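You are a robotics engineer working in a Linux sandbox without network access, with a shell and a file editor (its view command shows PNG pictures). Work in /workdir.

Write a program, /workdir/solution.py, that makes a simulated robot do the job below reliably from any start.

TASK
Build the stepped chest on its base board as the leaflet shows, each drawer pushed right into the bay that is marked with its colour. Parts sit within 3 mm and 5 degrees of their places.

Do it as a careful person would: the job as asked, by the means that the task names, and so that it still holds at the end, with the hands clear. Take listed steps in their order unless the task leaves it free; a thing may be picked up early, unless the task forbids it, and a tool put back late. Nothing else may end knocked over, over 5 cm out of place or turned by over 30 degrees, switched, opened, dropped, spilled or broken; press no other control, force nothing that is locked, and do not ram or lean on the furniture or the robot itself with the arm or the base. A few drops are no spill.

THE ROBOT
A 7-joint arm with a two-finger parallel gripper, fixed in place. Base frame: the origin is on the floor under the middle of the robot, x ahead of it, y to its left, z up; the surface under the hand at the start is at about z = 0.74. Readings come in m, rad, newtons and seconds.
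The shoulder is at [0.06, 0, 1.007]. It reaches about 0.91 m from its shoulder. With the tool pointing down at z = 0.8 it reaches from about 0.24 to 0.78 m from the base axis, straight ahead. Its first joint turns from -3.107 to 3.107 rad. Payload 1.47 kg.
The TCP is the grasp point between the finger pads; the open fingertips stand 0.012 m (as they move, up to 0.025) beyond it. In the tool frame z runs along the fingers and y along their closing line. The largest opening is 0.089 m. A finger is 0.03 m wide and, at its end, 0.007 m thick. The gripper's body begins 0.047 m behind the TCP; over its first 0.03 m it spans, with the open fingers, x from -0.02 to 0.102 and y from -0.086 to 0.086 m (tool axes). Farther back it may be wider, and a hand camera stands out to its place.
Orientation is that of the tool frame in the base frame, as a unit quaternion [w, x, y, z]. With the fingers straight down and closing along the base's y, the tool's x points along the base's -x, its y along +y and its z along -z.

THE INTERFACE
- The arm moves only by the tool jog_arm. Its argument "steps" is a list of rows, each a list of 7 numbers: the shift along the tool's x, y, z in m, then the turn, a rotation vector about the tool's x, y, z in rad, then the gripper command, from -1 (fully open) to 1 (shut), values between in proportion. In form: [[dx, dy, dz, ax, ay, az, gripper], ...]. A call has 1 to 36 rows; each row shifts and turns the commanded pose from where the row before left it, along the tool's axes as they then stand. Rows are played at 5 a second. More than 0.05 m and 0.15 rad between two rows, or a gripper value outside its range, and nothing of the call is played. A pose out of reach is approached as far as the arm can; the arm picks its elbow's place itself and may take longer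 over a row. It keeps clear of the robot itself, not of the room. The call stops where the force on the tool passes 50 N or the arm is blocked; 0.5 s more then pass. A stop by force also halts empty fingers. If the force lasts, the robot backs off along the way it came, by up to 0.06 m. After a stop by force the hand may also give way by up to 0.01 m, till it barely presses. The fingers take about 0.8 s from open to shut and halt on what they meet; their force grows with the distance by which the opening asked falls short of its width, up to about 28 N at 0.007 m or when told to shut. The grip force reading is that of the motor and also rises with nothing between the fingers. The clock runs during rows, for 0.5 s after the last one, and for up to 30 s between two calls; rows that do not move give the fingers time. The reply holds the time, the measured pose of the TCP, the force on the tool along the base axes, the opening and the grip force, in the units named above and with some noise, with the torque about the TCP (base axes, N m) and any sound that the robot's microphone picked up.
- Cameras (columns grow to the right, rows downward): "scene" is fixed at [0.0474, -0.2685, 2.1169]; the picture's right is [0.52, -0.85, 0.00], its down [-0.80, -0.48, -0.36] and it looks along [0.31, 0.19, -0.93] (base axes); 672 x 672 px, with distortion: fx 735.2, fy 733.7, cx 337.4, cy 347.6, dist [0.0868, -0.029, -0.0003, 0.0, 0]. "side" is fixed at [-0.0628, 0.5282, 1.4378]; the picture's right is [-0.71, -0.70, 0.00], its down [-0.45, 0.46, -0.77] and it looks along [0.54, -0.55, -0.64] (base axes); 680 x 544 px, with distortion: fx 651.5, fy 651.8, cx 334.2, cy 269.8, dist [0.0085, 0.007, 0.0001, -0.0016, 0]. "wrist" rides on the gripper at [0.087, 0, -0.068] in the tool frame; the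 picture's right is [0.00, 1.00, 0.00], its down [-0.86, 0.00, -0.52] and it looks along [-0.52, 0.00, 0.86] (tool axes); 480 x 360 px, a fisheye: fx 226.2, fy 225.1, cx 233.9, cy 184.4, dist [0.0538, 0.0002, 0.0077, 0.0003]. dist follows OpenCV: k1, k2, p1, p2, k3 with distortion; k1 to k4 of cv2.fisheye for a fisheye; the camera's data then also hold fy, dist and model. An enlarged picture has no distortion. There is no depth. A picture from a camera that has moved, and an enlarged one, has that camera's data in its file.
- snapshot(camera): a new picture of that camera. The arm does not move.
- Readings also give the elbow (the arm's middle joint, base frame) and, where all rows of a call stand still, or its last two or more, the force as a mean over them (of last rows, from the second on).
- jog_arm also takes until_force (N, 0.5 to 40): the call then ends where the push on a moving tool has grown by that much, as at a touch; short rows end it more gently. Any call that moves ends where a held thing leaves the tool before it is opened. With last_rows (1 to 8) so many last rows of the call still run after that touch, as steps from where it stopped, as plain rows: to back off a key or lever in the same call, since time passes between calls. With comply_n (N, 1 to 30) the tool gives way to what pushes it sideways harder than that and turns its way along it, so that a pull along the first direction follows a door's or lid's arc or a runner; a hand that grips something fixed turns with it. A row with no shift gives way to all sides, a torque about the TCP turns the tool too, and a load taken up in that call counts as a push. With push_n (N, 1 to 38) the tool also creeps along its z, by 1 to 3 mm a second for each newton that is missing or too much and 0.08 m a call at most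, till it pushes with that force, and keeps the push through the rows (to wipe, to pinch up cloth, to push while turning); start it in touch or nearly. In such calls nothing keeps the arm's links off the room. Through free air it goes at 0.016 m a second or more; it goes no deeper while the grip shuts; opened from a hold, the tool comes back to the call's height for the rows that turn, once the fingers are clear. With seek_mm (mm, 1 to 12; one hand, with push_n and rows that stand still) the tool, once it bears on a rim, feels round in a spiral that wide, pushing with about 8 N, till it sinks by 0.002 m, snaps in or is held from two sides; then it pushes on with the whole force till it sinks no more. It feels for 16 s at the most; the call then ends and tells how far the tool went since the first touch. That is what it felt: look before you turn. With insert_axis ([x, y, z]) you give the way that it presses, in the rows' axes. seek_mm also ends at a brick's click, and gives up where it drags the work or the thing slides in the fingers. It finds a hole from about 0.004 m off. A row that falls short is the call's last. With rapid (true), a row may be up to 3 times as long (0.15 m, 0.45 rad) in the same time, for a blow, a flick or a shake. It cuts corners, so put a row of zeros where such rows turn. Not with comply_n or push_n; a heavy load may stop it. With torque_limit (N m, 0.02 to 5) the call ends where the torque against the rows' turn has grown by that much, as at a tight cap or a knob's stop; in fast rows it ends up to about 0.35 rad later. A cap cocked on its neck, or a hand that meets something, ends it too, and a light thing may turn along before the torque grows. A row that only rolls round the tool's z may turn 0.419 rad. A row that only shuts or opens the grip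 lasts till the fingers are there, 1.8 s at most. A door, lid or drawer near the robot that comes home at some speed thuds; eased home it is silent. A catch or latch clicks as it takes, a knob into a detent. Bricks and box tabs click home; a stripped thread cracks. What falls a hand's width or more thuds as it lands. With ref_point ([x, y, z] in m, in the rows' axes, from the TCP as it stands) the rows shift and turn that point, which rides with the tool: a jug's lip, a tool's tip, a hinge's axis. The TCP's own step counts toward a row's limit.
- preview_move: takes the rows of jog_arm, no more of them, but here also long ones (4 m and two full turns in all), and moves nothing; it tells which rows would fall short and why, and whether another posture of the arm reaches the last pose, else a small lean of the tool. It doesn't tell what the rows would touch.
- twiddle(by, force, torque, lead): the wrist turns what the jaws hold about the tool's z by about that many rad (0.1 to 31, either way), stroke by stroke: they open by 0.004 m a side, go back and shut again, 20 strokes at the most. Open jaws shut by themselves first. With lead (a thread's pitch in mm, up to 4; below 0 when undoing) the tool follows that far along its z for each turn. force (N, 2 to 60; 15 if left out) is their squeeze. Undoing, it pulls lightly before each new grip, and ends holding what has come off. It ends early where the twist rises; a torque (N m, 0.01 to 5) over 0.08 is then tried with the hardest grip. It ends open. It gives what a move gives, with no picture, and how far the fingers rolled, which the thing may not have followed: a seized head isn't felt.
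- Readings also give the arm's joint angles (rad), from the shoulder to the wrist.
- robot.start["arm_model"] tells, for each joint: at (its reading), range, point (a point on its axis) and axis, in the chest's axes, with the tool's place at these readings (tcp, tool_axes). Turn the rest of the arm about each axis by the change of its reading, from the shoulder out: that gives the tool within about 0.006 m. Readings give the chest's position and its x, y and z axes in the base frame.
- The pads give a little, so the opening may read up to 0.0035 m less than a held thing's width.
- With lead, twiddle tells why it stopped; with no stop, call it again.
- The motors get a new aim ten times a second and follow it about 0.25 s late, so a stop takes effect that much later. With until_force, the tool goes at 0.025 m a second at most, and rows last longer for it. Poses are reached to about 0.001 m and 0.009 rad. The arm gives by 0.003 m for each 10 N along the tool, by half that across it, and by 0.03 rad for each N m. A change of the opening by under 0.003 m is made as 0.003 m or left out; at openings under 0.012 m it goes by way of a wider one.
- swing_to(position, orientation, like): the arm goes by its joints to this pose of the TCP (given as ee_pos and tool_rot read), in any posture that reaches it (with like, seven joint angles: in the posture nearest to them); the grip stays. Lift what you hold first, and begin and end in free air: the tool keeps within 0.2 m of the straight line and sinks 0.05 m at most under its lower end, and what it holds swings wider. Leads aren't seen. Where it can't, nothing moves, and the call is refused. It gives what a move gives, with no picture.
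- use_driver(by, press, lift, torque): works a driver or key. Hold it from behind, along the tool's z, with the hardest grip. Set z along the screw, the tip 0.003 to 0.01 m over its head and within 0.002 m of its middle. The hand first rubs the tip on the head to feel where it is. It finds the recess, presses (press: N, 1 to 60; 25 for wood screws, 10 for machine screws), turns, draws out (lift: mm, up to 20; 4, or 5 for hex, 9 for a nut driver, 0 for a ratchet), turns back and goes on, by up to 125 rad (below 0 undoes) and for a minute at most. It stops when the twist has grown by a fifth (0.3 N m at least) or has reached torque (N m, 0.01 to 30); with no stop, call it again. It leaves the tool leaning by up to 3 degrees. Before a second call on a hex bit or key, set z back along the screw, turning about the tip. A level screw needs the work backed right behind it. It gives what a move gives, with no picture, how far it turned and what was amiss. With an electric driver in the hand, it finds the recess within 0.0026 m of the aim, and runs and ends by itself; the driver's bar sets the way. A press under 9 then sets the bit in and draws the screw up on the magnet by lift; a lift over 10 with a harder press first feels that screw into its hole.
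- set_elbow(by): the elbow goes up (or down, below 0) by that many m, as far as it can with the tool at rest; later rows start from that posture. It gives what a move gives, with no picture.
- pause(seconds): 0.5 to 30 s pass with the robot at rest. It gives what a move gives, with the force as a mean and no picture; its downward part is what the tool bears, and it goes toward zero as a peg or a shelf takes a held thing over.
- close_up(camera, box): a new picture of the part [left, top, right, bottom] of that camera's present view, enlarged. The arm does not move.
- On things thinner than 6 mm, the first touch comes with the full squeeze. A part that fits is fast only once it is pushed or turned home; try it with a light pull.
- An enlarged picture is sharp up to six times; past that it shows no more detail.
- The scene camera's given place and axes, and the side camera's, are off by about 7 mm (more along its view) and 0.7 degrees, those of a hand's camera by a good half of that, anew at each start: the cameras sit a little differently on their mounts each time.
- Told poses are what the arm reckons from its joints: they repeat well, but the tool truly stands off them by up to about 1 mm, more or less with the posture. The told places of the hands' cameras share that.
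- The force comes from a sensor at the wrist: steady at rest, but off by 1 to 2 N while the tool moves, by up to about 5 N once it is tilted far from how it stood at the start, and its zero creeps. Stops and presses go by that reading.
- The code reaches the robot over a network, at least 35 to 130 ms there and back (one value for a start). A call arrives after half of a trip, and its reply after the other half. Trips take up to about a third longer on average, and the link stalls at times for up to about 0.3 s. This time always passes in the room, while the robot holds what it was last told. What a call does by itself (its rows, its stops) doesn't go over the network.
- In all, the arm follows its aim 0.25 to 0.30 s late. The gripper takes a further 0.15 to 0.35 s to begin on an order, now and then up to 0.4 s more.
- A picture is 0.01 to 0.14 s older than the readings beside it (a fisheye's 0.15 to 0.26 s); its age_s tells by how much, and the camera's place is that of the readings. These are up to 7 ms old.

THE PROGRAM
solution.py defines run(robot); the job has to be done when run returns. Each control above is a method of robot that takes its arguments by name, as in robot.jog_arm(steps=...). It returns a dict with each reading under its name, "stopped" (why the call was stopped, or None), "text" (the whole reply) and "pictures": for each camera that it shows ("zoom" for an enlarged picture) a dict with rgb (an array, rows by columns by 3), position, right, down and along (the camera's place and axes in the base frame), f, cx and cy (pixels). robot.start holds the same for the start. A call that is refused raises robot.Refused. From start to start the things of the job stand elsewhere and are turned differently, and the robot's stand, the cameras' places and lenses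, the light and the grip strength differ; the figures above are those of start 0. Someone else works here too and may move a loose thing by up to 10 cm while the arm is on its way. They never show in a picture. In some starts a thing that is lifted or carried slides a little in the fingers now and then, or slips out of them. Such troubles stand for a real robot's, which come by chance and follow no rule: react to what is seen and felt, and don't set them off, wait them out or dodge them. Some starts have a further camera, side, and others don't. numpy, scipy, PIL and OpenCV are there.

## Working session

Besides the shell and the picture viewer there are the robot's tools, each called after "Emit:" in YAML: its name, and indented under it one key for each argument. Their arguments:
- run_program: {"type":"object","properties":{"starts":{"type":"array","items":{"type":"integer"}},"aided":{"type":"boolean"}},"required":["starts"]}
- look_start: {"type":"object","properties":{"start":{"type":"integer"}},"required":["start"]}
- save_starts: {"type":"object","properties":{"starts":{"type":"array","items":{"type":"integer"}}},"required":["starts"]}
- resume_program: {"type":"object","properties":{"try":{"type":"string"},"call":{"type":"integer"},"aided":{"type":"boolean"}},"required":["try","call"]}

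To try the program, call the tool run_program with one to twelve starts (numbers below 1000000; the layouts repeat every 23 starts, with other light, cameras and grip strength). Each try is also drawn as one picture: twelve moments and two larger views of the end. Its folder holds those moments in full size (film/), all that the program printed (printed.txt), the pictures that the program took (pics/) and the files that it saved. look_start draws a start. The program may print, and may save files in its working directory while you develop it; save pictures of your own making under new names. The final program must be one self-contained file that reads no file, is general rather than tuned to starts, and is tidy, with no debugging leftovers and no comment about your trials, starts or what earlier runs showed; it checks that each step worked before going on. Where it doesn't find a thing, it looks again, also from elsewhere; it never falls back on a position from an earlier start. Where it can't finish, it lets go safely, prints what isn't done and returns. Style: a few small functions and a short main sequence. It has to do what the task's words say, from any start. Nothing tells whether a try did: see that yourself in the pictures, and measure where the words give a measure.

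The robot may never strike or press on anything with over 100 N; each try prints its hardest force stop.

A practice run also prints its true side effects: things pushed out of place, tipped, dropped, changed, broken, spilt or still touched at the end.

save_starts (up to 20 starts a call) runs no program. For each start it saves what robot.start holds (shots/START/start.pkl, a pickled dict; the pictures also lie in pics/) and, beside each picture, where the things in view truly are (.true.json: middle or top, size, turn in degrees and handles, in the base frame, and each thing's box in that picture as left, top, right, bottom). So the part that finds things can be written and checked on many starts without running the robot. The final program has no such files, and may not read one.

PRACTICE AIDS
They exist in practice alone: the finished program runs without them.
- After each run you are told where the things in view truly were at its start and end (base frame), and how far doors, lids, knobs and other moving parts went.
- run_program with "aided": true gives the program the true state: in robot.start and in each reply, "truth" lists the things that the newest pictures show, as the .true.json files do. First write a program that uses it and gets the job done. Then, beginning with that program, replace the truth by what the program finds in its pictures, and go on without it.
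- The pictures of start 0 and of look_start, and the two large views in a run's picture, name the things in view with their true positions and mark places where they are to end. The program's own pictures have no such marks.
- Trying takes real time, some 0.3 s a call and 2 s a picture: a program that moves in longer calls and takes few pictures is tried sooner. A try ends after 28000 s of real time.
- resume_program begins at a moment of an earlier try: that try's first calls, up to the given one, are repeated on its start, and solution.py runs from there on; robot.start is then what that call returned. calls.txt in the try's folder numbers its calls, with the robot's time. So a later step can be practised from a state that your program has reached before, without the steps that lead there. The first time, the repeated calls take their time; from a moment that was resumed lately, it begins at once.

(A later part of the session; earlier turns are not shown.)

```bash
cd /workdir && ls && cat mk.sh && cat probe2.py && wc -l core.py vision.py hunt.py bench.py handling.py skills.py
```

```text
__pycache__
bench.py
build.py
core.py
dev.py
dev_drop.py
dev_main.py
devrun.py
e1.py
ed.py
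fake.py
fallback_038.py
fallback_040.py
fallback_043.py
fallback_046.py
fallback_047.py
fallback_052.py
fallback_055.py
fallback_064.py
fallback_065.py
fallback_070.py
final.py
fixedcam.py
fronts.py
g_base.py
g_rest.py
g_up.py
geo0.pkl
handling.py
hunt.py
lg.py
lg2.py
lint.py
m0.png
m1.png
meas.py
mk.sh
mont.py
off.py
old
old2
old3
old4
old5
p_base.pkl
p_up.pkl
pfit.py
pics
plot.py
probe1.py
probe2.py
runs
seq.py
shots
show.py
skills.py
solution.py
start0
t10.py
t11.py
t12.py
t13.py
t14.py
t15.py
t16.py
t17.py
t18.py
t19.py
t2.py
t20.py
t21.py
t22.py
t23.py
t24.py
t25.py
t26.py
t27.py
t28.py
t29.py
t3.py
t30.py
t31.py
t32.py
t33.py
t4.py
t40.py
t41.py
t42.py
t43.py
t44.py
t5.py
t50.py
t51.py
t52.py
t53.py
t54.py
t55.py
t56.py
t57.py
t58.py
t59.py
t6.py
t60.py
t61.py
t62.py
t63.py
t64.py
t65.py
t66.py
t67.py
t68.py
t69.py
t7.py
t70.py
t71.py
t72.py
t73.py
t74.py
t75.py
t76.py
t77.py
t78.py
t79.py
t8.py
t80.py
t81.py
t82.py
t83.py
t84.py
t85.py
t86.py
t87.py
t88.py
t89.py
t9.py
t90.py
t91.py
t92.py
t93.py
t_surv.py
vision.py
#!/bin/bash
# mk.sh RESUME UNTIL DROP
sed -e "s|^RESUME=.*|RESUME=$1|" -e "s|^UNTIL=.*|UNTIL=${2:-20}|" -e "s|^DROP=.*|DROP=${3:-{\}}|" /workdir/dev_main.py > /workdir/solution.py; grep -E '^(RESUME|UNTIL|DROP)' /workdir/solution.py | tr '\n' ' '
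import sys,pickle
sys.path.insert(0,'/workdir')
from skills import *
np.set_printoptions(suppress=True,precision=1,linewidth=200)
def setup(robot,run,k):
    st=pickle.load(open(f"/workdir/shots/{run.split('start')[1]}/start.pkl",'rb'));now=robot.start;robot.start=st
    b=Bench(Arm(robot),PLAN);b.chest,b.eye.error=pickle.load(open(f'/tmp/cal_{run}.pkl','rb'));b.floor=b.chest[2,3]-.018
    b.arm.read(now,False);b.arm.grip=float(np.clip(1-2*b.arm.opening/FULL_OPENING,-1,1))
    b.fixtures=[Thing("table",TABLE,b.chest@shift(z=-18)),Thing("base board",BASE,b.chest),Thing("underlay",UNDERLAY,b.chest)]
    b.built=[Thing(p.name,p.shape,b.chest@shift(*p.place)) for p in PLAN[:k]];b.wanted=PLAN[k:];b.last_seen=b.chest[:3,3]
    return b
def tell(b,tag,word,points):
    b.eye.look(points,20);r=b.arm.robot.snapshot(camera='wrist')
    print(tag,[(((np.array(t['centre'])-b.chest[:3,3])@b.chest[:3,:3]*1e3).round(1).tolist(),t.get('yaw'),t.get('tilt')) for t in r['truth'] if word in t['name'] and np.linalg.norm(np.array(t['centre'])-b.chest[:3,3])<.17],'F',np.round(b.arm.reply['force'],1))
def full(robot,run,k):
    """a bench with the run's stock, k parts built"""
    import devrun,off
    b=setup(robot,run,k);built=b.built;b.__dict__.update(off.stocked(run));b.built=built
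    for p in PLAN[:k]: b.forget([t for t in b.stock if t.name==p.name][0])
    return b
def truth(b,word):
    r=b.arm.robot.snapshot(camera='wrist')
    print('TRUTH',[(((np.array(t['centre'])-b.chest[:3,3])@b.chest[:3,:3]*1e3).round(1).tolist(),t.get('yaw'),t.get('tilt'),t.get('size')) for t in r['truth'] if word in t['name']])
def dev(body):
    def run(robot):
        import devrun
        robot=devrun.Counting(robot);out=sys.stdout;sys.stdout=open('dbg.txt','w',buffering=1)
        try: body(robot)
        except (Trouble,Lost) as e: print('TROUBLE',e)
        finally: devrun.dump();sys.stdout=out
    return run
   403 core.py
   392 vision.py
   183 hunt.py
   259 bench.py
   469 handling.py
   276 skills.py
  1982 total
```

```bash
cd /workdir && cat skills.py
```

```text
from handling import *


# ---------------------------------------------------------------- the kinds of parts

LEANS = (0, 0.18, 0.35, 0.5, 0.65, 0.8)
FRONT, RIGHT, BACK, LEFT = -np.pi / 2, 0, np.pi / 2, np.pi
SHELF_EDGE = (0, -39.5, 1)


def bay_sides(bench, place):
    """The two uprights of the bay at that place."""
    return [thing for thing in bench.built[:4] if abs((inv(place) @ thing.pose)[0, 3]) < 40 * MM]


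def fit_upright(bench, part, place):
    """A leaning hand grips nearer the front, so that it clears the taller upright beside the place."""
    top = part.shape.size[Z] - 7.5
    take(bench, part, place, [pinch((0, -45 * lean, top), 18 - 6 * lean, 9, FRONT, lean) for lean in LEANS], 35)
    insert(bench, place, [Thing("base board", BASE, bench.chest)], UP, (0, 0, -12), 12, -1.5)
    let_go(bench.arm, (0, 0, 45))


def fit_panel(bench, part, place):
    take(bench, part, place, [pinch((2, 0, part.shape.size[2]), 16, 4, RIGHT, lean) for lean in LEANS], 40)
    bay = BAYS.index(part.place[0])
    entry, lower = (ROOFS[bay - 1], ROOFS[bay]) if bay else (ROOFS[0], None)
    insert(bench, place, bay_sides(bench, place), UP, (0, 0, 0), entry, -1.5, (0, 45, 0), lower)
    let_go(bench.arm, (0, 0, 45))


def fit_crest(bench, part, place):
    """For the longest reach the hand leans away from its camera, which would otherwise meet the rack."""
    grasps = [pinch((0, 0, 23), 13 - 8 * abs(lean), 6, side, lean)
              for lean in (*LEANS, -0.8, -0.95, -1.05, -1.15) for side in (RIGHT, LEFT)]
    take(bench, part, place, grasps, 30)
    guides = [thing for thing in bench.built if thing.shape is WIDE_TOP]
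    insert(bench, place, guides, UP, (0, 0, -7.5), 7.5, -1.5, (0, 30, 0))
    let_go(bench.arm, (0, 0, 45))


def fit_wide_top(bench, part, place):
    take(bench, part, place, [pinch((0, 25, 8), 7.5, 68.7, FRONT)], 25)
    insert(bench, place, bay_sides(bench, place), UP, (0, 0, 0), 7.5, -1.5)
    let_go(bench.arm, (0, 0, 45))


def press_down(bench, place):
    """Presses on a top board beside its slot, and rubs it about till it sinks if it rides on the tenon."""
    arm, tip = bench.arm, place @ pinch((10, 0, 8), 0, 0, FRONT).pose
    arm.set_opening(0, wait=False)
    arm.go(shift(z=14) @ tip)
    arm.press((0, 0, -15), 2, 3)
    print(f"high {(arm.pose - tip)[2, 3] / MM:.1f}", end=" ")  # DEBUG
    if (arm.pose - tip)[2, 3] > 2.5 * MM:
        arm.move(rest=10, push_n=8, seek_mm=4)
        print(f"sought {(arm.pose - tip)[:3, 3] / MM}", arm.reply["stopped"], end=" ")  # DEBUG
    arm.glide((0, 0, 20), speed=10, rest=0)


def fit_narrow_top(bench, part, place):
    """The taller upright leaves no room for a finger, so the board is set down behind its place and pushed home."""
    arm = bench.arm
    take(bench, part, place, [pinch((0, 50, 8), 11, 57.8, FRONT)], 25)
    insert(bench, place @ shift(y=12.5), bay_sides(bench, place), UP, (0, 0, 0), 12, 7.5, (14, 0, 0))
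    let_go(arm, (0, 0, 20))
    pusher = place @ pinch((2, 46.9 + 15 - 1, 8), 10, 24, FRONT).pose
    arm.go(pusher @ shift(-23, 0, -22), rest=0)
    arm.set_opening(24)
    arm.go(pusher @ shift(-23), speed=10)
    arm.move(pusher, speed=2, until_force=3, rest=2)
    arm.go(pusher @ shift(-5), pusher @ shift(-5, 0, -30), rest=0)
    press_down(bench, place)
    arm.go(pusher @ shift(-5, 0, -45), rest=2)


def push_home(bench, part, place, face, distance):
    """Pushes a part's point face (mm) to its place with the edges of the fingertips.
    At the finished chest the hand leans more, to clear the knobs above."""
    arm, out = bench.arm, bench.chest[:3, :3] @ OUT
    pusher = place @ corner_pinch(face, 20, FRONT, 0.25 if bench.wanted else 0.33).pose
    start = shift(*out * (distance + 22)) @ pusher
    if np.linalg.norm((arm.pose - start)[:3, 3]) > 35 * MM:
        arm.set_opening(20, wait=False)
        arm.travel(start)
    arm.go(start, speed=15, rest=0)
    arm.set_opening(20)
    left = (arm.pose - pusher)[:3, 3] @ out / MM
    for force, enough in ((2.5, 1.2), (2.5, 1.2), (5, 2.5)):
        if left > enough:
            arm.press(-out * left, 3, force)
            left = (arm.pose - pusher)[:3, 3] @ out / MM
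            print(f"push {left:.1f}", *[np.round(arm.reply["force"])] * bool(arm.reply["stopped"]), end=" ")  # DEBUG
    arm.go(shift(*out * (30 + max(left, 0))) @ pusher, speed=10, rest=0)
    arm.set_opening(70)
    if left > 3:
        bench.stock.insert(0, Thing(part.name, part.shape, shift(*out * left) @ place))
        raise Trouble("it does not slide home")


def sticking_out(bench, part, place):
    """How far (mm) such a part sticks out of its bay, if one lies there; it then leaves the stock."""
    for thing in bench.find(part.name):
        for T in part.shape.alike(thing.pose):
            x, y, z, *turns = step_between(place, T) / MM
            if -62 < y < 3 and np.hypot(x, z) < 4 and np.linalg.norm(turns) < 100:
                bench.forget(thing)
                return -y
    return None


def fit_shelf(bench, part, place):
    distance = sticking_out(bench, part, place)
    if distance is None:
        distance = 20
        take(bench, part, place, [corner_pinch((0, -25.5, -2), 52.8, FRONT, 0.25)], 25)
        insert(bench, place @ shift(z=0.3), bay_sides(bench, place), OUT, (0, 39.5, 3), 80, distance)
        let_go(bench.arm, bench.chest[:3, :3] @ OUT * 25)
    push_home(bench, part, place, SHELF_EDGE, distance)


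def fit_drawer(bench, part, place):
    """The fingertips push beside the knob, at a height where the hand clears the boards above."""
    distance, lowest = sticking_out(bench, part, place), part.place[2] == 0
    if distance is None:
        distance = 40 if lowest else 25
        take(bench, part, place, [corner_pinch((0, 19, 15), 46.6, FRONT, 0.25)], 30)
        insert(bench, place @ shift(z=3), bay_sides(bench, place), OUT, (0, 78, 0), 80, distance)
        let_go(bench.arm, bench.chest[:3, :3] @ OUT * 40)
    push_home(bench, part, place, (0, 0, 28 if lowest and part.place[0] < BAYS[2] else 12), distance)


# ---------------------------------------------------------------- the job

def offset_from(place, shape, T):
    """How far (mm) the corners of the shape at T are from their places."""
    corners = apply(place, shape.corners)
    return min(np.linalg.norm(apply(P, shape.corners) - corners, axis=1).max() for P in shape.alike(T)) / MM


def borne_out(bench, shape, place, views):
    """Whether the pictures show the shape in that place."""
    T, support = refine(views, shape, place, (0.7, 0.5, 0.3, 3, 3, 10) if shape is SHELF else (1, 1, 2, 20, 20, 20),
                        (2, 1.2, 0.7, 0.7), bench.solids())
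    print(f"ok {support:.2f} {offset_from(place, shape, T):.1f}", end=" ")  # DEBUG
    needed = 0.85 if shape in (NARROW_TOP, WIDE_TOP) else FAMILIAR if len(views) > 1 else LIKELY
    return support > needed and offset_from(place, shape, T) < 3


def in_place(bench, part, place):
    """Looks whether the part sits in its place, in doubt from all sides. A drawer is told by the colour of its front;
    the panels and the crest, which the hand sees edge-on, are also looked at from behind."""
    corners = apply(place, part.shape.corners)
    views = [bench.eye.look(corners, 10)]
    if part.shape is DRAWER:
        differences = np.linalg.norm(bench.marks - colour_along(views, place, (-20, 0, 8), (20, 0, 8)), axis=1)
        print(differences.round(), end="")  # DEBUG
        return DRAWER_NAMES[differences.argmin()] == part.name
    if part.fit in (fit_panel, fit_crest):
        bench.arm.travel(bench.eye.viewpoint(corners.mean(0), 0.27, hand(heading(place) + BACK), 0.55))
        views.append(bench.eye.look(corners, 10))
    return (all(borne_out(bench, part.shape, place, [view]) for view in views)
            or borne_out(bench, part.shape, place, bench.close_views(part.shape, place)))


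def already_there(bench, part, place):
    """Whether a part that got away has dropped right into its place; it then leaves the stock."""
    for thing in bench.find(part.name):
        if offset_from(place, part.shape, thing.pose) < 2.5:
            bench.forget(thing)
            return True
    return False


def back_off(bench):
    """After a mishap: puts down what is still held, or takes the empty fingers away and looks round there."""
    arm = bench.arm
    bench.last_seen = arm.pose[:3, 3]
    if arm.holding:
        return unload(bench, neatly=arm.dice.random() < 0.7)
    arm.set_opening(arm.opening + 8)
    arm.move(arm.aim @ shift(z=-30), speed=10, until_force=10)
    arm.set_opening(FULL_OPENING, wait=False)
    bench.hunt(bench.last_seen, SURE)


def try_to_fit(bench, part, place):
    """Returns whether the part is then seen in its place; if not, it is looked for from all sides."""
    part.fit(bench, part, place)
    if in_place(bench, part, place):
        return True
    print(f"\n!! {part.name}: not seen in place @{bench.arm.robot.n}  ", end=" ")  # DEBUG
    print(f"The {part.name} is not seen in its place.")
    back_off(bench)
    if bench.lacks(part.name):
        bench.examine(part.name, part.shape, place)
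    return False


def fit(bench, part):
    """Fits one part, and tries again from wherever it has got to if that goes wrong."""
    place, trouble = bench.chest @ shift(*part.place), None
    for _ in range(20):
        try:
            if trouble:
                back_off(bench)
            trouble = None
            if already_there(bench, part, place) or try_to_fit(bench, part, place):
                bench.wanted.remove(part)
                bench.built.append(Thing(part.name, part.shape, place))
                return
        except Restaged:
            continue
        except (Trouble, bench.arm.robot.Refused) as reason:
            trouble = reason
            print(f"Trouble with the {part.name}: {reason}.")
            print(f"\n!! {part.name}: {trouble} @{bench.arm.robot.n} w{bench.arm.opening:.1f}", (apply(inv(bench.chest), bench.arm.pose[:3, 3]) * 1e3).round(), end=" ")  # DEBUG
    raise Lost(trouble or "it is not seen in its place")


PLAN = [Part(name, shape, (x, 0, 0), fit_upright) for (name, shape), x in zip(UPRIGHTS.items(), COLUMNS)]
PLAN += [Part(name, shape, (x, 37.3, 0), fit_panel) for (name, shape), x in zip(PANELS.items(), BAYS)]
PLAN += [Part("narrow top board", NARROW_TOP, (BAYS[bay] + 5.55, 0, ROOFS[bay]), fit_narrow_top) for bay in (2, 1)]
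PLAN += [Part("wide top board", WIDE_TOP, (BAYS[0], 0, ROOFS[0]), fit_wide_top)]
PLAN += [Part("shelf board", SHELF, (BAYS[bay], -4.5, ROOFS[level]), fit_shelf) for bay, level in ((0, 2), (0, 1), (1, 2))]
PLAN += [Part(name, DRAWER, (BAYS[bay], -42.7, z), fit_drawer)
         for bay, name in enumerate(DRAWER_NAMES) for z in FLOORS[:3 - bay]]
PLAN += [Part("crest strip", CREST, (BAYS[0], 28, ROOFS[0] + 8), fit_crest)]


def look_over(bench):
    """Pushes the shelves home once more, since a drawer can drag its shelf along,
    and then each drawer that is seen to have crept out of its bay."""
    front = apply(bench.chest, box_corners([(-95, 95), (-62, -40), (0, 130)]) * MM)
    stand = bench.eye.viewpoint(front.mean(0), 0.25, pose(rotation=bench.chest[:3, :3]) @ hand(FRONT, 0.45), 0.25)
    shelves, drawers = ([pair for pair in zip(PLAN, bench.built) if pair[0].shape is shape] for shape in (SHELF, DRAWER))
    for part, shelf in shelves:
        try:
            push_home(bench, part, shelf.pose, SHELF_EDGE, 8)
        except OutOfReach as reason:
            print(f"Not done: the second push on a {part.name}, since {reason}.")
    bench.arm.travel(stand)
    view = bench.eye.look(front)
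    for part, drawer in drawers:
        T, support = best_of(refine([view], DRAWER, drawer.pose @ shift(y=-out), (0.7, 3, 0.3, 3, 3, 10),
                                    blockers=bench.solids(drawer)) for out in (0, 4, 8))
        print(f"out {(inv(T) @ drawer.pose)[Y, 3] / MM:.1f} {support:.2f}", end=" ")  # DEBUG
        if support > LIKELY and (inv(T) @ drawer.pose)[Y, 3] > 3.5 * MM:
            bench.stock.append(drawer._replace(pose=T))
            fit_drawer(bench, part, drawer.pose)


def finish(bench):
    """Puts down what the hand still holds and takes the hand clear."""
    arm = bench.arm
    with suppress(Trouble, Lost, arm.robot.Refused):
        if arm.holding:
            unload(bench, neatly=False)
    with suppress(Trouble, arm.robot.Refused):
        if arm.holding:
            arm.glide((0, 0, -300), speed=5, until_force=4)
            let_go(arm, (0, 0, 30))
        arm.travel(pose([0.42, 0, 1.1]) @ hand(0))


def run(robot):
    bench = Bench(Arm(robot), PLAN)
    try:
        bench.take_stock()
        for part in PLAN:
            fit(bench, part)
        look_over(bench)
    except (Trouble, Restaged, Lost, robot.Refused) as reason:
        print(f"Stopped: {reason}.")
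        print("Not done:", ", ".join(part.name for part in bench.wanted) or "the last check of the drawers")
    finish(bench)
```

```bash
cd /workdir && cat handling.py
```

```text
from bench import *


# ---------------------------------------------------------------- gripping

Grasp = namedtuple("Grasp", "pose width")
PLAY = 12
UP, OUT = (0, 0, 1), (0, -1, 0)
HAND_ROOM = np.array([[(-55, 55), (-55, 55), (60, 250)]]) * MM
GAINS = []  # DEBUG
NUDGES = ((0, 0), (0, 0), (0, 1), (0, -1), (1.4, 0), (-1.4, 0),
          (1.4, 1.2), (-1.4, -1.2), (1.4, -1.2), (-1.4, 1.2), (2.8, 0), (-2.8, 0))
LEVEL_FORCES = (1.6, 2.2)  # N; little more would tip the carcass
THIN_FORCES = (3, 10)  # N; a thin part that meets a rim with more would pivot between the pads
CLEARLY, FAINTLY = 1.7, 0.9  # the gain in evidence that a slide needs to be believed
SLIDES = ((0.94, ([0], (-3, 1, 5), np.linspace(-0.2, 0.2, 5))),
          (0.87, (range(-12, 13, 6), (-4, 2, 8), np.linspace(-0.15, 0.15, 4))),
          (0.7, ((-6, 0, 6), (0, 6), np.linspace(-0.55, 0.55, 12))))


def pinch(at, depth, width, camera_side, lean=0.0):
    """A grasp from above whose fingers cross the point at (mm) and end depth beyond it."""
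    return Grasp(shift(*at) @ hand(camera_side, lean) @ shift(z=depth - tip_length(width)), width)


def corner_pinch(at, width, camera_side, lean):
    """A grasp that has the fingertips' corners away from the camera at that point (mm)."""
    return Grasp(shift(*at) @ hand(camera_side, lean) @ shift(15, 0, -tip_length(width)), width)


def rising(T):
    """The steepest way up in the plane of the pads, with the tool at T."""
    return unit([0, 0, 1] - T[2, 1] * T[:3, 1])


def can_grasp(bench, T, grasp, but=None, play=PLAY):
    """Whether the hand has room and reach to come down to this grasp on a part at T."""
    P, blocks, obstacles = T @ grasp.pose, hand_blocks(grasp.width, play), boxes(bench.solids(but))
    if P[2, 2] > -0.35 or abs(P[2, 1]) > 0.8 or gap(boxes([(P, blocks), forearm(P)]), obstacles) < 0:
        return False
    if any((abs(step_between(P, Q)) < np.repeat([8 * MM, 0.1], 3)).all() for Q in bench.failed):
        return False
    above = shift(*rising(P) * 50) @ P
    high = bench.arm.overhead(above)
    path = [shift(*rising(P) * 25) @ P, *sweep(above, high, [above[:3, 3], high[:3, 3]])]
    return gap(boxes([(Q, blocks) for Q in path]), obstacles) > 0 and bench.arm.reaches(P, above)


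def deepest(tip, blocks, obstacles):
    """How far (mm) the hand can go on along its fingers from the pose tip."""
    depth = 0
    for step in (1.5, 11, 5.5, 2.8, 1.4, 0.7, 0.35):
        if gap(boxes([(tip @ shift(z=depth + step), blocks)]), obstacles) > 0.3:
            depth += step
        elif not depth:
            break
    return depth


def grasps_on(shape, T, solids):
    """Grasps across the shape's handles that the hand has room for with the part at T, the firmest first."""
    obstacles, weight, found = boxes(solids + [(T, shape.blocks)]), np.ptp(shape.blocks[0], axis=1).prod() / MM ** 3, []
    for block, axis in shape.handles:
        bounds, size = shape.blocks[block], np.ptp(shape.blocks[block], axis=1) / MM
        width, blocks = size[axis], hand_blocks(size[axis], PLAY)
        if width > FULL_OPENING - 6 or abs(T[2, axis]) > 0.75:
            continue
        face = box_corners([np.linspace(*bounds[k], 50) if k != axis else bounds[k].mean() for k in range(3)])
        down = unit(T[2, axis] * np.eye(3)[axis] - T[2, :3])
        for closing, lean in product((np.eye(3)[axis], -np.eye(3)[axis]), np.arange(-1.2, 1.21, 0.2)):
            frame = pose(bounds.mean(1), np.c_[np.cross(closing, down), closing, down]) @ turn(y=lean)
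            points, middle = apply(inv(frame), face)[:, ::2] / MM, apply(inv(frame), shape.middle)[::2] / MM
            for across in np.linspace(points[:, 0].min() - 10, points[:, 0].max() + 10, 15):
                under = points[abs(points[:, 0] - across) < 14.5]
                tip = frame @ shift(across, 0, under[:, 1].min() - tip_length(width))
                most = deepest(T @ tip, blocks, obstacles)
                for depth in {most, min(most, 10)}:
                    patch = under[under[:, 1] < under[:, 1].min() + depth]
                    if len(patch) / len(face) * size.prod() / width > 8:
                        spread = np.linalg.norm(patch - patch.mean(0), axis=1).mean()
                        firmness = spread / (1 + weight * np.linalg.norm(patch.mean(0) - middle) / 4e6)
                        found.append((min(firmness, 5) * (1 - 0.15 * abs(lean)), Grasp(tip @ shift(z=depth), width)))
    return [grasp for _, grasp in sorted(found, key=lambda entry: -entry[0])]


def grip(bench, thing, T, grasp, lift):
    """Looks closely at the thing, which lies at T, grips it and lifts it; fingertips that end near the mat feel for it.
    A thin part is seen edge-on here, which tells little about its place along the pads."""
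    arm = bench.arm
    up, upright, closing = rising(T @ grasp.pose), abs(T[2, :3]) > 0.7, abs(grasp.pose[:3, 1]) > 0.7
    bench.failed.append(T @ grasp.pose)
    arm.set_opening(grasp.width + PLAY, wait=False)
    arm.travel(shift(*up * 50) @ T @ grasp.pose)
    view = bench.eye.look(apply(T, thing.shape.corners), 10)
    spread = np.r_[np.select([upright, closing], [0.5, 3], 0.5 if grasp.width < 7 else 3), np.where(upright, 20, 1)]
    guesses = [shift(*(T @ grasp.pose)[:3, 1] * aside) @ T for aside in (0, 2.5, -2.5)]
    T, support = best_of(refine([view], thing.shape, P, spread, blockers=bench.solids(thing)) for P in guesses)
    print(f"{thing.name[:9]} {support:.2f}", end=" ")  # DEBUG
    if support < 0.42:
        raise Trouble("it is not where it was")
    bench.forget(thing)
    if thing.name in UPRIGHTS:
        other, _ = refine([view], thing.shape, T @ turn(z=np.pi), spread, blockers=bench.solids())
        if evidence(view, thing.shape, other, bench.solids()) > evidence(view, thing.shape, T, bench.solids()) + 1.2:
            bench.stock.insert(0, thing._replace(pose=other))
            raise Trouble("it faces the other way")
    bench.homes = [home._replace(pose=T) if np.allclose(home.pose, thing.pose) else home for home in bench.homes]
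    arm.go(shift(*up * 30) @ T @ grasp.pose, rest=0)
    arm.move(T @ grasp.pose, speed=10, until_force=8)
    if np.linalg.norm((arm.pose - T @ grasp.pose)[:3, 3]) > 3 * MM:
        raise Trouble("the fingers met something")
    if gap(boxes([(arm.pose, finger_blocks(grasp.width))]), boxes(bench.solids()[:1])) < 2:
        arm.set_opening(grasp.width + 5)
        arm.press((0, 0, -3), 1, 2)
    arm.set_opening(grasp.width - 8)
    if abs(arm.opening - grasp.width) > 0.8: print(f"w{arm.opening - grasp.width:.1f}", end=" ")  # DEBUG
    if abs(arm.opening - grasp.width) > 2.5:
        raise Trouble("the fingers did not close on it")
    bench.failed.pop()
    arm.holding = arm.opening
    along_pads = step_between(arm.pose, T @ grasp.pose) * (1, 0, 1, 0, 1, 0)
    bench.load = thing._replace(pose=step_pose(along_pads) @ inv(grasp.pose))
    arm.go(shift(*up * lift) @ arm.aim, speed=10, rest=0, until_force=15)


def let_go(arm, away):
    arm.set_opening(arm.opening + 8)
    arm.glide(away, speed=10, rest=2)


# ---------------------------------------------------------------- carrying and putting in

def routes(bench, T):
    """Tool paths that take the held part clear of everything to the tool pose T, low and short ones first.
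    With each, whether it turns the hand the long way round, which unwinds the wrist."""
    arm, (_, shape, held) = bench.arm, bench.load
    obstacles, blocks, middle = boxes(bench.solids()), hand_blocks(arm.opening), pose(apply(held, shape.middle))
    A, B = arm.aim @ middle, T @ middle
    start, end, options, blocked = A[:3, 3], B[:3, 3], [], set()
    winding = arm.winding_at(T)
    unwinding, detour = 1 if winding > 0 else -1, 0.4 if abs(winding) < 3.3 else -0.4
    vias = [(start + end) / 2] + [apply(bench.chest, np.array([x, y, 0]) * MM)
                                  for x in range(-300, 301, 50) for y in range(-130, 171, 50)]
    for via, rise, hop, long_way in product(vias, np.arange(0, 0.22, 0.02), (0, 0.03, 0.07), (False, True)):
        low = start[2] + rise
        high = max(low, end[2]) + hop
        risk = sum(np.linalg.norm((via - point)[:2]) * (1 + 8 * (height - bench.floor))
                   for point, height in ((start, low), (end, high)))
        corners = [(*start[:2], low), (*via[:2], low), (*via[:2], high), (*end[:2], high)]
        options.append((risk + 4 * (high - start[2]) + detour * long_way, corners, long_way))
    for _, corners, long_way in sorted(options, key=lambda option: option[0]):
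        path = []
        for P in sweep(A, B, corners, unwinding * long_way):
            path.append(P @ inv(middle))
            cell, tool = tuple(np.rint(P[:3] * [4, 4, 4, 70]).flat), path[-1]
            if cell in blocked or gap(boxes([(tool, blocks), (tool @ held, shape.blocks), forearm(tool)]), obstacles) < 11:
                blocked.add(cell)
                break
        else:
            yield long_way, path + [T]


def carry(bench, T):
    tries = {False: 0, True: 0}
    import time; t = time.process_time()  # DEBUG
    for long_way, path in routes(bench, T):
        tries[long_way] += 1
        if tries[long_way] <= 4 and bench.arm.can_follow(path):
            print(f"c{len(path)}h{(path[0] - bench.arm.aim)[2, 3] * 1e3:.0f}" + "long" * long_way + f"t{time.process_time() - t:.0f}" * (time.process_time() - t > 2), end=" ")  # DEBUG
            return bench.arm.go(*path, rest=2)
        if min(tries.values()) >= 4:
            break
    print("carry high", end=" ")  # DEBUG
    bench.arm.travel(T)


def measure_held(bench, gain):
    """Looks how the part lies in the hand and returns its pose in the tool frame. It may have sunk or turned between
    the pads; a slide to the side is rarer, and has to show more clearly."""
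    _, shape, held = bench.load
    view = bench.eye.look(apply(bench.arm.pose @ held, shape.corners), 14)
    pivot = np.clip(apply(inv(held), [0, 0, 15 * MM]), shape.corners.min(0), shape.corners.max(0))
    known, across, down = view.tool @ held, view.tool[:3, 1], -rising(view.tool)
    pads = pose(apply(known, pivot), np.c_[np.cross(across, down), across, down])
    _, closing, sinking = abs(inv(pads) @ known)[:3, :3] > 0.7

    def fitted(T, play, reaches=(1.5, 1, 0.7, 0.5, 0.5)):
        spread = np.r_[np.select([closing, sinking], [0.5, play], min(play, 1)), np.where(closing, 10 * play, 4 + 4 * play)]
        T, support = refine([view], shape, T, spread, reaches, bench.solids(), pivot)
        sideways = apply(inv(pads) @ T, pivot)[X] / MM
        return T, evidence(view, shape, T, bench.solids()) - min(0.07 * sideways ** 2, 2.5), support
    T, merit, support = fitted(known, 0.6)
    print(f"held {support:.2f}", end=" ")  # DEBUG
    for enough, slides in SLIDES:
        if support < enough:
            starts = [pads @ shift(x, 0, z) @ turn(y=tilt) @ inv(pads) @ known for x, z, tilt in product(*slides)]
            rough = sorted((fitted(P, 4, (4, 3, 2, 1.2)) for P in starts), key=lambda fit: -fit[1])
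            slid = best_of(fitted(fit[0], 2) for fit in rough[:4])
            GAINS.append((merit, slid[1]))  # DEBUG
            if slid[1] > merit + gain:
                T, merit, support = slid
                print(f"SLID {support:.2f} g{GAINS[-1][1] - GAINS[-1][0]:.1f}", step_between(known, T) * 1e3, end=" ")  # DEBUG
    return inv(view.tool) @ T


def measure_guides(bench, guides, point):
    """How far the things that guide the held part stand off their places, at that base-frame point."""
    view = bench.eye.look(point + box_corners([(-42, 42)] * 2 + [(-12, 12)]) * MM, 0)
    offsets, weights = [np.zeros(3)], [0.1]
    for guide in guides:
        blockers = [(view.tool @ bench.load.pose, bench.load.shape.blocks)] + bench.solids(guide)
        T, support = refine([view], guide.shape, guide.pose, (0.7, 0.7, 0.5, 3, 3, 6), (2, 1.2, 0.7, 0.5, 0.5), blockers)
        offsets.append(apply(T @ inv(guide.pose), point) - point)
        weights.append(support)
    return pose(np.average(offsets, axis=0, weights=weights))


def line_up(bench, stand, mouth, lead, way):
    """Brings the held part from the stand to the mouth, and looks there whether it has slid meanwhile; if it seems so,
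    it is measured anew at the stand, against a plainer background. Returns its pose in the hand."""
    arm = bench.arm
    for last in (False, False, True):
        held = bench.load.pose
        arm.go(shift(*way * 8) @ mouth @ inv(held), rest=0)
        arm.settle(mouth @ inv(held), apply(held, lead), way)
        if last or np.linalg.norm(apply(measure_held(bench, CLEARLY), lead) - apply(held, lead)) < 0.8 * MM:
            return held
        print("again", end=" ")  # DEBUG
        arm.go(shift(*way * 8) @ arm.aim, stand @ inv(held), speed=15, rest=2)
        bench.load = bench.load._replace(pose=measure_held(bench, FAINTLY))


def insert(bench, place, guides, axis, lead, entry, stop, aside=(0, 0, 0), lower=None):
    """Moves the held part in against the axis until it is stop (mm) short of its place. Its point lead meets the guides
    entry (mm) short of the place, and a lower guide, if any, that far short. It is first measured that far aside."""
    arm, axis = bench.arm, np.array(axis)
    way, lead, tail = place[:3, :3] @ axis, np.array(lead) * MM, (lead + axis * (entry - stop)) * MM
    mouth, stand = apply(place @ shift(*axis * entry), lead), place @ shift(*axis * (entry + 14) + aside)
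    gentle, firm = LEVEL_FORCES if abs(way[2]) < 0.5 else THIN_FORCES if arm.opening < 7 else (5, 10)
    stages = [(max(entry - 5, stop), 1.5, gentle)] + ([(lower + 3, 4, firm), (lower - 5, 1.5, gentle)] if lower else [])
    carry(bench, stand @ inv(bench.load.pose))
    for attempt, nudge in enumerate(NUDGES):
        held, closing = measure_held(bench, FAINTLY if attempt == 1 else CLEARLY), arm.pose[:3, 1]
        bench.load = bench.load._replace(pose=held)
        goal = shift(*np.dot(nudge, [np.cross(way, closing), closing])) @ measure_guides(bench, guides, mouth) @ place
        room = gap(boxes([(goal @ shift(*axis * stop) @ inv(held), hand_blocks(arm.opening))]), boxes(bench.solids()))
        if room < -1: print(f"room {room:.1f}", end=" ")  # DEBUG
        if guides and room < -4:
            raise Trouble("it lies wrongly in the hand")
        held = line_up(bench, stand, goal @ shift(*axis * (entry + 2)), lead, way)

        def to_go(point, short):
            return (apply(goal, point) - apply(arm.pose @ held, point)) / MM + way * short
        if not any(arm.press(way * (to_go(lead, short) @ way), speed, force) for short, speed, force in stages):
            for _ in range(3):
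                if not arm.press(to_go(tail, stop), 4, firm):
                    break
        left = -to_go(lead, stop) @ way
        if left > 2 or arm.reply["stopped"]: print(f"left {left:.1f}", *[np.round(arm.reply["force"])] * bool(arm.reply["stopped"]), end=" ")  # DEBUG
        if left < np.clip(entry / 2 + 1, 4.8, 10) or not guides:
            return
        arm.glide(way * (to_go(lead, entry + 8) @ way), speed=5)
        arm.go(stand @ inv(held), speed=15, rest=2)
    raise Trouble("it did not go in")


# ---------------------------------------------------------------- putting a part right

def is_free(bench, thing, T, margin):
    return gap(boxes([(T, thing.shape.blocks)]), boxes(bench.solids(thing)[1:])) > margin


def on_the_mat(bench, thing, attitudes):
    """Poses with these attitudes on free places of the mat, the nearest places first."""
    near = sorted(bench.spots, key=lambda spot: np.linalg.norm(spot - bench.arm.pose[:3, 3])
                  + 3 * max(0, 0.45 - np.linalg.norm(spot[:2])))
    for spot, R in product(near, attitudes):
        lowest = apply(R, thing.shape.corners)[:, 2].min()
        T = pose(spot - [*apply(R, thing.shape.middle)[:2], lowest], R[:3, :3])
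        if is_free(bench, thing, T, 15) and not bench.in_the_way(thing.shape, T):
            yield T


def stands(bench, thing):
    """Free places where such a part can wait the right way up: a slot of its rack, its rails, or for a drawer the mat.
    An upright whose turn has come may also stand in any empty mortises, and the crest in its own slot."""
    name, shape, _ = thing
    if shape is DRAWER:
        return on_the_mat(bench, thing, [turn(z=heading(bench.chest))])
    kin, parts = UPRIGHTS if name in UPRIGHTS else [name], boxes(bench.solids(thing)[len(bench.fixtures):])
    homes = [T for kind, _, T in bench.homes if kind in kin and gap(boxes([(T, shape.blocks)]), parts) > 0]
    if name not in UPRIGHTS and shape is not CREST:
        return (T for home in homes for T in shape.turned(home, (X, Y, Z)))
    sockets = [bench.chest @ shift(*part.place) for part in bench.wanted if part.name in kin]
    return (home @ turn(z=yaw) for home in sockets * (name == bench.wanted[0].name) + homes for yaw in (0, np.pi))


def propped_up(bench, thing, R):
    """Poses in which a flat part lies across the panels' rack or the rails, so that the fingers can reach below it."""
    narrow = [holder for holder in bench.fixtures if holder.shape in (PANEL_RACK, TOP_RAILS, SHELF_RAILS)]
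    for (_, holder, P), x, yaw in product(narrow[::-1], (-105, -70, -35, 0, 35, 70, 105), (-np.pi / 2, np.pi / 2)):
        T = P @ shift(x, 0, holder.plan_z + thing.shape.size[Y]) @ turn(z=yaw) @ R @ pose(-thing.shape.middle)
        if is_free(bench, thing, shift(z=10) @ T, 8):
            yield T


def layovers(bench, thing, ends):
    """Lists of poses from which one more grasp brings the thing to one of the ends: on a broad side, or else
    on the side that it lies on now. Their order varies, so that a plan that leads nowhere is not repeated."""
    shape = thing.shape
    thin = np.ptp(shape.blocks[0], axis=1).argmin()
    broad = [X, X + 3, Y] if shape is DRAWER else [thin, thin + 3]
    sites = [(side, 20) for side in broad if shape is CREST or shape in PANELS.values()] + [(side, 0) for side in broad]
    sites = sorted(sites, key=lambda site: bench.arm.dice.random() - site[1] / 40)
    for side, height in dict.fromkeys(sites + [((SIDES @ thing.pose[2, :3]).argmin(), 0)]):
        lying = pose([0, 0, bench.floor + height * MM]) @ resting(shape, side)
        R = pose(rotation=Rotation.align_vectors([0, 0, -1], SIDES[side])[0].as_matrix())
        onward = list(islice((grasp for grasp in grasps_on(shape, lying, bench.solids()[:1])
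                              if any(can_grasp(bench, T, grasp, thing) for T in ends)), 4))
        attitudes = [turn(z=yaw) @ R for yaw in np.arange(0, 6.2, np.pi / 6)]
        places = propped_up(bench, thing, R) if height else on_the_mat(bench, thing, attitudes)
        yield list(islice((T for T in places if any(can_grasp(bench, T, grasp, thing) for grasp in onward)), 12))


def topplings(bench, thing):
    """Poses on the open mat, much as the thing lies now, but so aslant that a flat part falls over when it is let go."""
    thin, now = np.ptp(thing.shape.blocks[0], axis=1).argmin(), pose(rotation=thing.pose[:3, :3])
    tilted = (turn(*tilt) @ now for tilt in ((0, 0), (0.5, 0), (-0.5, 0), (0, 0.5), (0, -0.5)))
    aslant = [R for R in tilted if abs(R[2, thin]) > 0.33 or thing.shape is DRAWER][:2]
    return list(islice(on_the_mat(bench, thing, [turn(z=yaw) @ R for R in aslant for yaw in (0, 1.5, -1.5, 3)]), 40))


def set_down(bench, T):
    """Puts the held part down at T, in a rack's slot, on the rails or on the mat, and looks how it lies."""
    name, shape, _ = bench.load
    up, corners, sunk, guides, aside = T[2, :3], apply(T, shape.corners), 0, [], np.zeros(3)
    lowest = shape.middle / MM - up * np.ptp(corners[:, 2]) / MM / 2
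    for rack in (holder for holder in bench.fixtures if abs(up[Z]) > 0.9 and rests_on(holder, Thing(name, shape, T))):
        if rack.shape is BASE:
            sunk, guides = -shape.corners[:, Z].min() / MM, [top for top in bench.built if top.shape is WIDE_TOP] or [rack]
        if rack.shape in (UPRIGHT_RACK, PANEL_RACK):
            sunk, (x, y) = rack.shape.plan_z - (corners[:, 2].min() - bench.floor) / MM, shape.blocks[0, :2, 1] / MM + 0.5
            guides = [Thing("slot", Shape(ring(-x, x, -y, y, lowest[2] + sunk * up[2]), [(0,) * 6]), T)]
            aside[Y] = -30 * np.sign(T[:2, Y] @ T[:2, 3]) * (rack.shape is PANEL_RACK)
    insert(bench, T, guides, up, lowest, sunk, -1.5, aside)
    let_go(bench.arm, rising(bench.arm.pose) * 50)
    bench.last_seen = corners.mean(0)
    bench.examine(name, shape, T)


def shoves(bench, thing):
    """Level moves (mm) for a thing that keep off the chest, those first that jostle least and give the hand most room."""
    _, shape, T = thing
    solids, options = bench.solids(thing), []
    chest, others = boxes(solids[1:2] + [(part.pose, part.shape.blocks) for part in bench.built]), boxes(solids[1:])
    for yaw, length in product(np.arange(0, 6.2, np.pi / 8), (30, 55, 85, 115, 150)):
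        move = turn(z=yaw)[:3, 0] * length
        path = [boxes([(shift(*move * share) @ T, shape.blocks)]) for share in np.linspace(0, 1, length // 6)]
        to_chest, to_all = ([gap(one, some, 40) for one in path] for some in (chest, others))
        middle = apply(shift(*move) @ T, shape.middle)
        room = to_all[-1] + gap(boxes([(pose(middle), HAND_ROOM)]), others, 40)
        astray = min(np.linalg.norm((middle - spot)[:2]) for spot in bench.spots) / MM
        if min(to_chest) > min(to_chest[0], 2) - 1:
            options.append((room - astray / 4 - length / 10 + 8 * min(0, min(to_all) - min(to_all[0], 0)), move))
    return [move for _, move in sorted(options, key=lambda option: -option[0])]


def touches(bench, thing, move):
    """Poses of the shut fingertips from which this move takes the thing along, each with the force (N) that they bear
    down with: low beside the thing, or else on top of it."""
    _, shape, T = thing
    blocks, way, corners = hand_blocks(0), unit(move), apply(T, shape.corners)
    obstacles, itself, middle = boxes(bench.solids(thing)[1:]), boxes([(T, shape.blocks)]), corners.mean(0)
    heights = np.unique(np.maximum(np.linspace(corners[:, 2].min(), middle[2] - 4 * MM, 4), bench.floor + 1.5 * MM))
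    hands = [hand(np.arctan2(way[1], way[0]) + np.pi / 4 * k) @ shift(z=-tip_length(0)) for k in (2, 6, 0, 4, 1, 3, 5, 7)]
    for aside, height, attitude in product(sorted(range(-15, 16, 3), key=abs), heights, hands):
        tip = shift(*np.cross(way, UP) * aside) @ pose([*middle[:2], height]) @ attitude
        if gap(boxes([(tip, blocks)]), obstacles) > 1.5 and gap(boxes([(tip, blocks[1:])]), itself) < -2:
            backed = (shift(*-way * back) @ tip for back in range(6, 120, 6))
            for tip in islice((P for P in backed if gap(boxes([(P, blocks)]), itself) > 3), 1):
                yield tip, 0
    for ahead, aside, attitude in product((0.15, 0.3, 0), (0, 0.15, -0.15, 0.3, -0.3), hands):
        spot = shape.middle + (way * ahead + np.cross(way, UP) * aside) @ T[:3, :3] * np.ptp(shape.corners, axis=0)
        tip = pose([*apply(T, spot)[:2], corners[:, 2].max() + 2 * MM]) @ attitude
        yield tip @ shift(z=deepest(tip, blocks, itself)), 4


def plan_shove(bench, thing):
    """A touch and a level move (mm) for which the hand has room, even if bearing down takes it off the thing."""
    blocks, obstacles = hand_blocks(0), boxes(bench.solids(thing)[1:])
    lowest = apply(thing.pose, thing.shape.corners)[:, 2].min() + tip_length(0) * MM
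    for move in shoves(bench, thing):
        for tip, force in touches(bench, thing, move):
            sinking = [0, 0, (lowest - tip[2, 3]) / MM + 1.5] if force else [0, 0, 0]
            path = [(shift(*move * share + sunk) @ tip, blocks) for share in np.linspace(0, 1, 11) for sunk in (0, sinking)]
            if gap(boxes(path), obstacles) > 1.5 and can_grasp(bench, tip, Grasp(np.eye(4), 0), force and thing, 0):
                return tip, force, move
    raise Lost("it lies where the hand cannot get at it")


def shove(bench, thing):
    """Pushes or draws a part gently into the open and looks for it there; fingertips near the mat feel for it first."""
    arm, (tip, force, move) = bench.arm, plan_shove(bench, thing)
    print("\n  shove", move.round(), force, f"h{(tip[2, 3] - bench.floor) / MM - tip_length(0):.0f}", end=" ")  # DEBUG
    bench.forget(thing)
    bench.failed.append(tip)
    arm.set_opening(0, wait=False)
    arm.travel(shift(z=25) @ tip)
    arm.move(tip, speed=5, until_force=3)
    if (force or tip[2, 3] - bench.floor < (tip_length(0) + 2) * MM) and arm.press((0, 0, -5), 1, 2) and not force:
        arm.glide((0, 0, 1.5))
    arm.glide(move, speed=4, **{"push_n": force} if force else {"until_force": 5})
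    print("left", ((shift(*move) @ tip - arm.pose)[:3, 3] / MM).round(), end=" ")  # DEBUG
    bench.last_seen = (arm.pose[:3, 3] + apply(thing.pose, thing.shape.middle)) / 2
    arm.move(shift(*unit(move) * -3 + [0, 0, 3]) @ arm.aim, shift(*unit(move) * -3 + [0, 0, 30]) @ arm.aim, until_force=8)
    arm.set_opening(FULL_OPENING, wait=False)
    bench.hunt(bench.last_seen, LIKELY)
    if bench.lacks(thing.name):
        bench.examine(*thing)


def plan_restage(bench, thing, grasps):
    """A grasp and a place that bring the thing to a stand, or one step nearer to that.
    If grasps are given, it is a stand where one of them can take it."""
    ends = list(islice((T for T in stands(bench, thing) if not grasps
                        or any(can_grasp(bench, P, grasp, thing) for grasp in grasps for P in thing.shape.alike(T))), 10))
    handles = grasps_on(thing.shape, thing.pose, bench.solids(thing))
    for places in chain([ends], layovers(bench, thing, ends), [topplings(bench, thing)]):
        for handle in handles:
            fitting = (T for T in places if can_grasp(bench, T, handle, thing))
            for T in islice(fitting, 1):
                if can_grasp(bench, thing.pose, handle, thing):
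                    return handle, T
    return None, None


def restage(bench, thing, grasps):
    handle, T = plan_restage(bench, thing, grasps)
    if not handle:
        return shove(bench, thing)
    print(f"\n  restage w{handle.width:.0f} lean {np.arccos(-(thing.pose @ handle.pose)[2, 2] * .9999):.2f} {np.arccos(-(T @ handle.pose)[2, 2] * .9999):.2f} to", apply(inv(bench.chest) @ T, thing.shape.middle).round(3) * 1e3, T[2, :3].round(), f"@{bench.arm.robot.n}", end=" ")  # DEBUG
    grip(bench, thing, thing.pose, handle, 30)
    set_down(bench, T)


def take(bench, part, place, grasps, lift):
    """Grips such a part with the first of the grasps that the hand has room for; if there is none, it puts the part
    right instead. Parts that lie in the way of the work are dealt with first."""
    things = bench.find(part.name)
    things = [thing for thing in bench.stock if bench.in_the_way(thing.shape, thing.pose)][:1] or things
    wanted = things[0].name == part.name
    for thing in things * wanted:
        for T, grasp in product(sorted(part.shape.alike(thing.pose), key=lambda T: -np.trace(inv(T) @ place)), grasps):
            if T[2, 2] > 0.9 and can_grasp(bench, T, grasp, thing):
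                return grip(bench, thing, T, grasp, lift)
    restage(bench, things[0], grasps * wanted)
    raise Restaged


def unload(bench, neatly):
    """Puts the held part back where such parts wait, or else on the mat: as it is held now, or with the hand straight."""
    arm, held = bench.arm, bench.load.pose
    attitudes = [[turn(z=yaw) @ pose(rotation=(T @ held)[:3, :3]) for yaw in (0, 1.5, -1.5)]
                 for T in (arm.pose, hand(heading(arm.pose, 1) + np.pi / 2))]
    bare = (shift(z=rise) @ T for rise, some in product((0, 6, 15), attitudes) for T in on_the_mat(bench, bench.load, some))
    for T in chain(stands(bench, bench.load) if neatly else [], bare):
        if can_grasp(bench, T, Grasp(inv(held), arm.opening)):
            return set_down(bench, T)
    raise Lost("there is no place to put it down")
```

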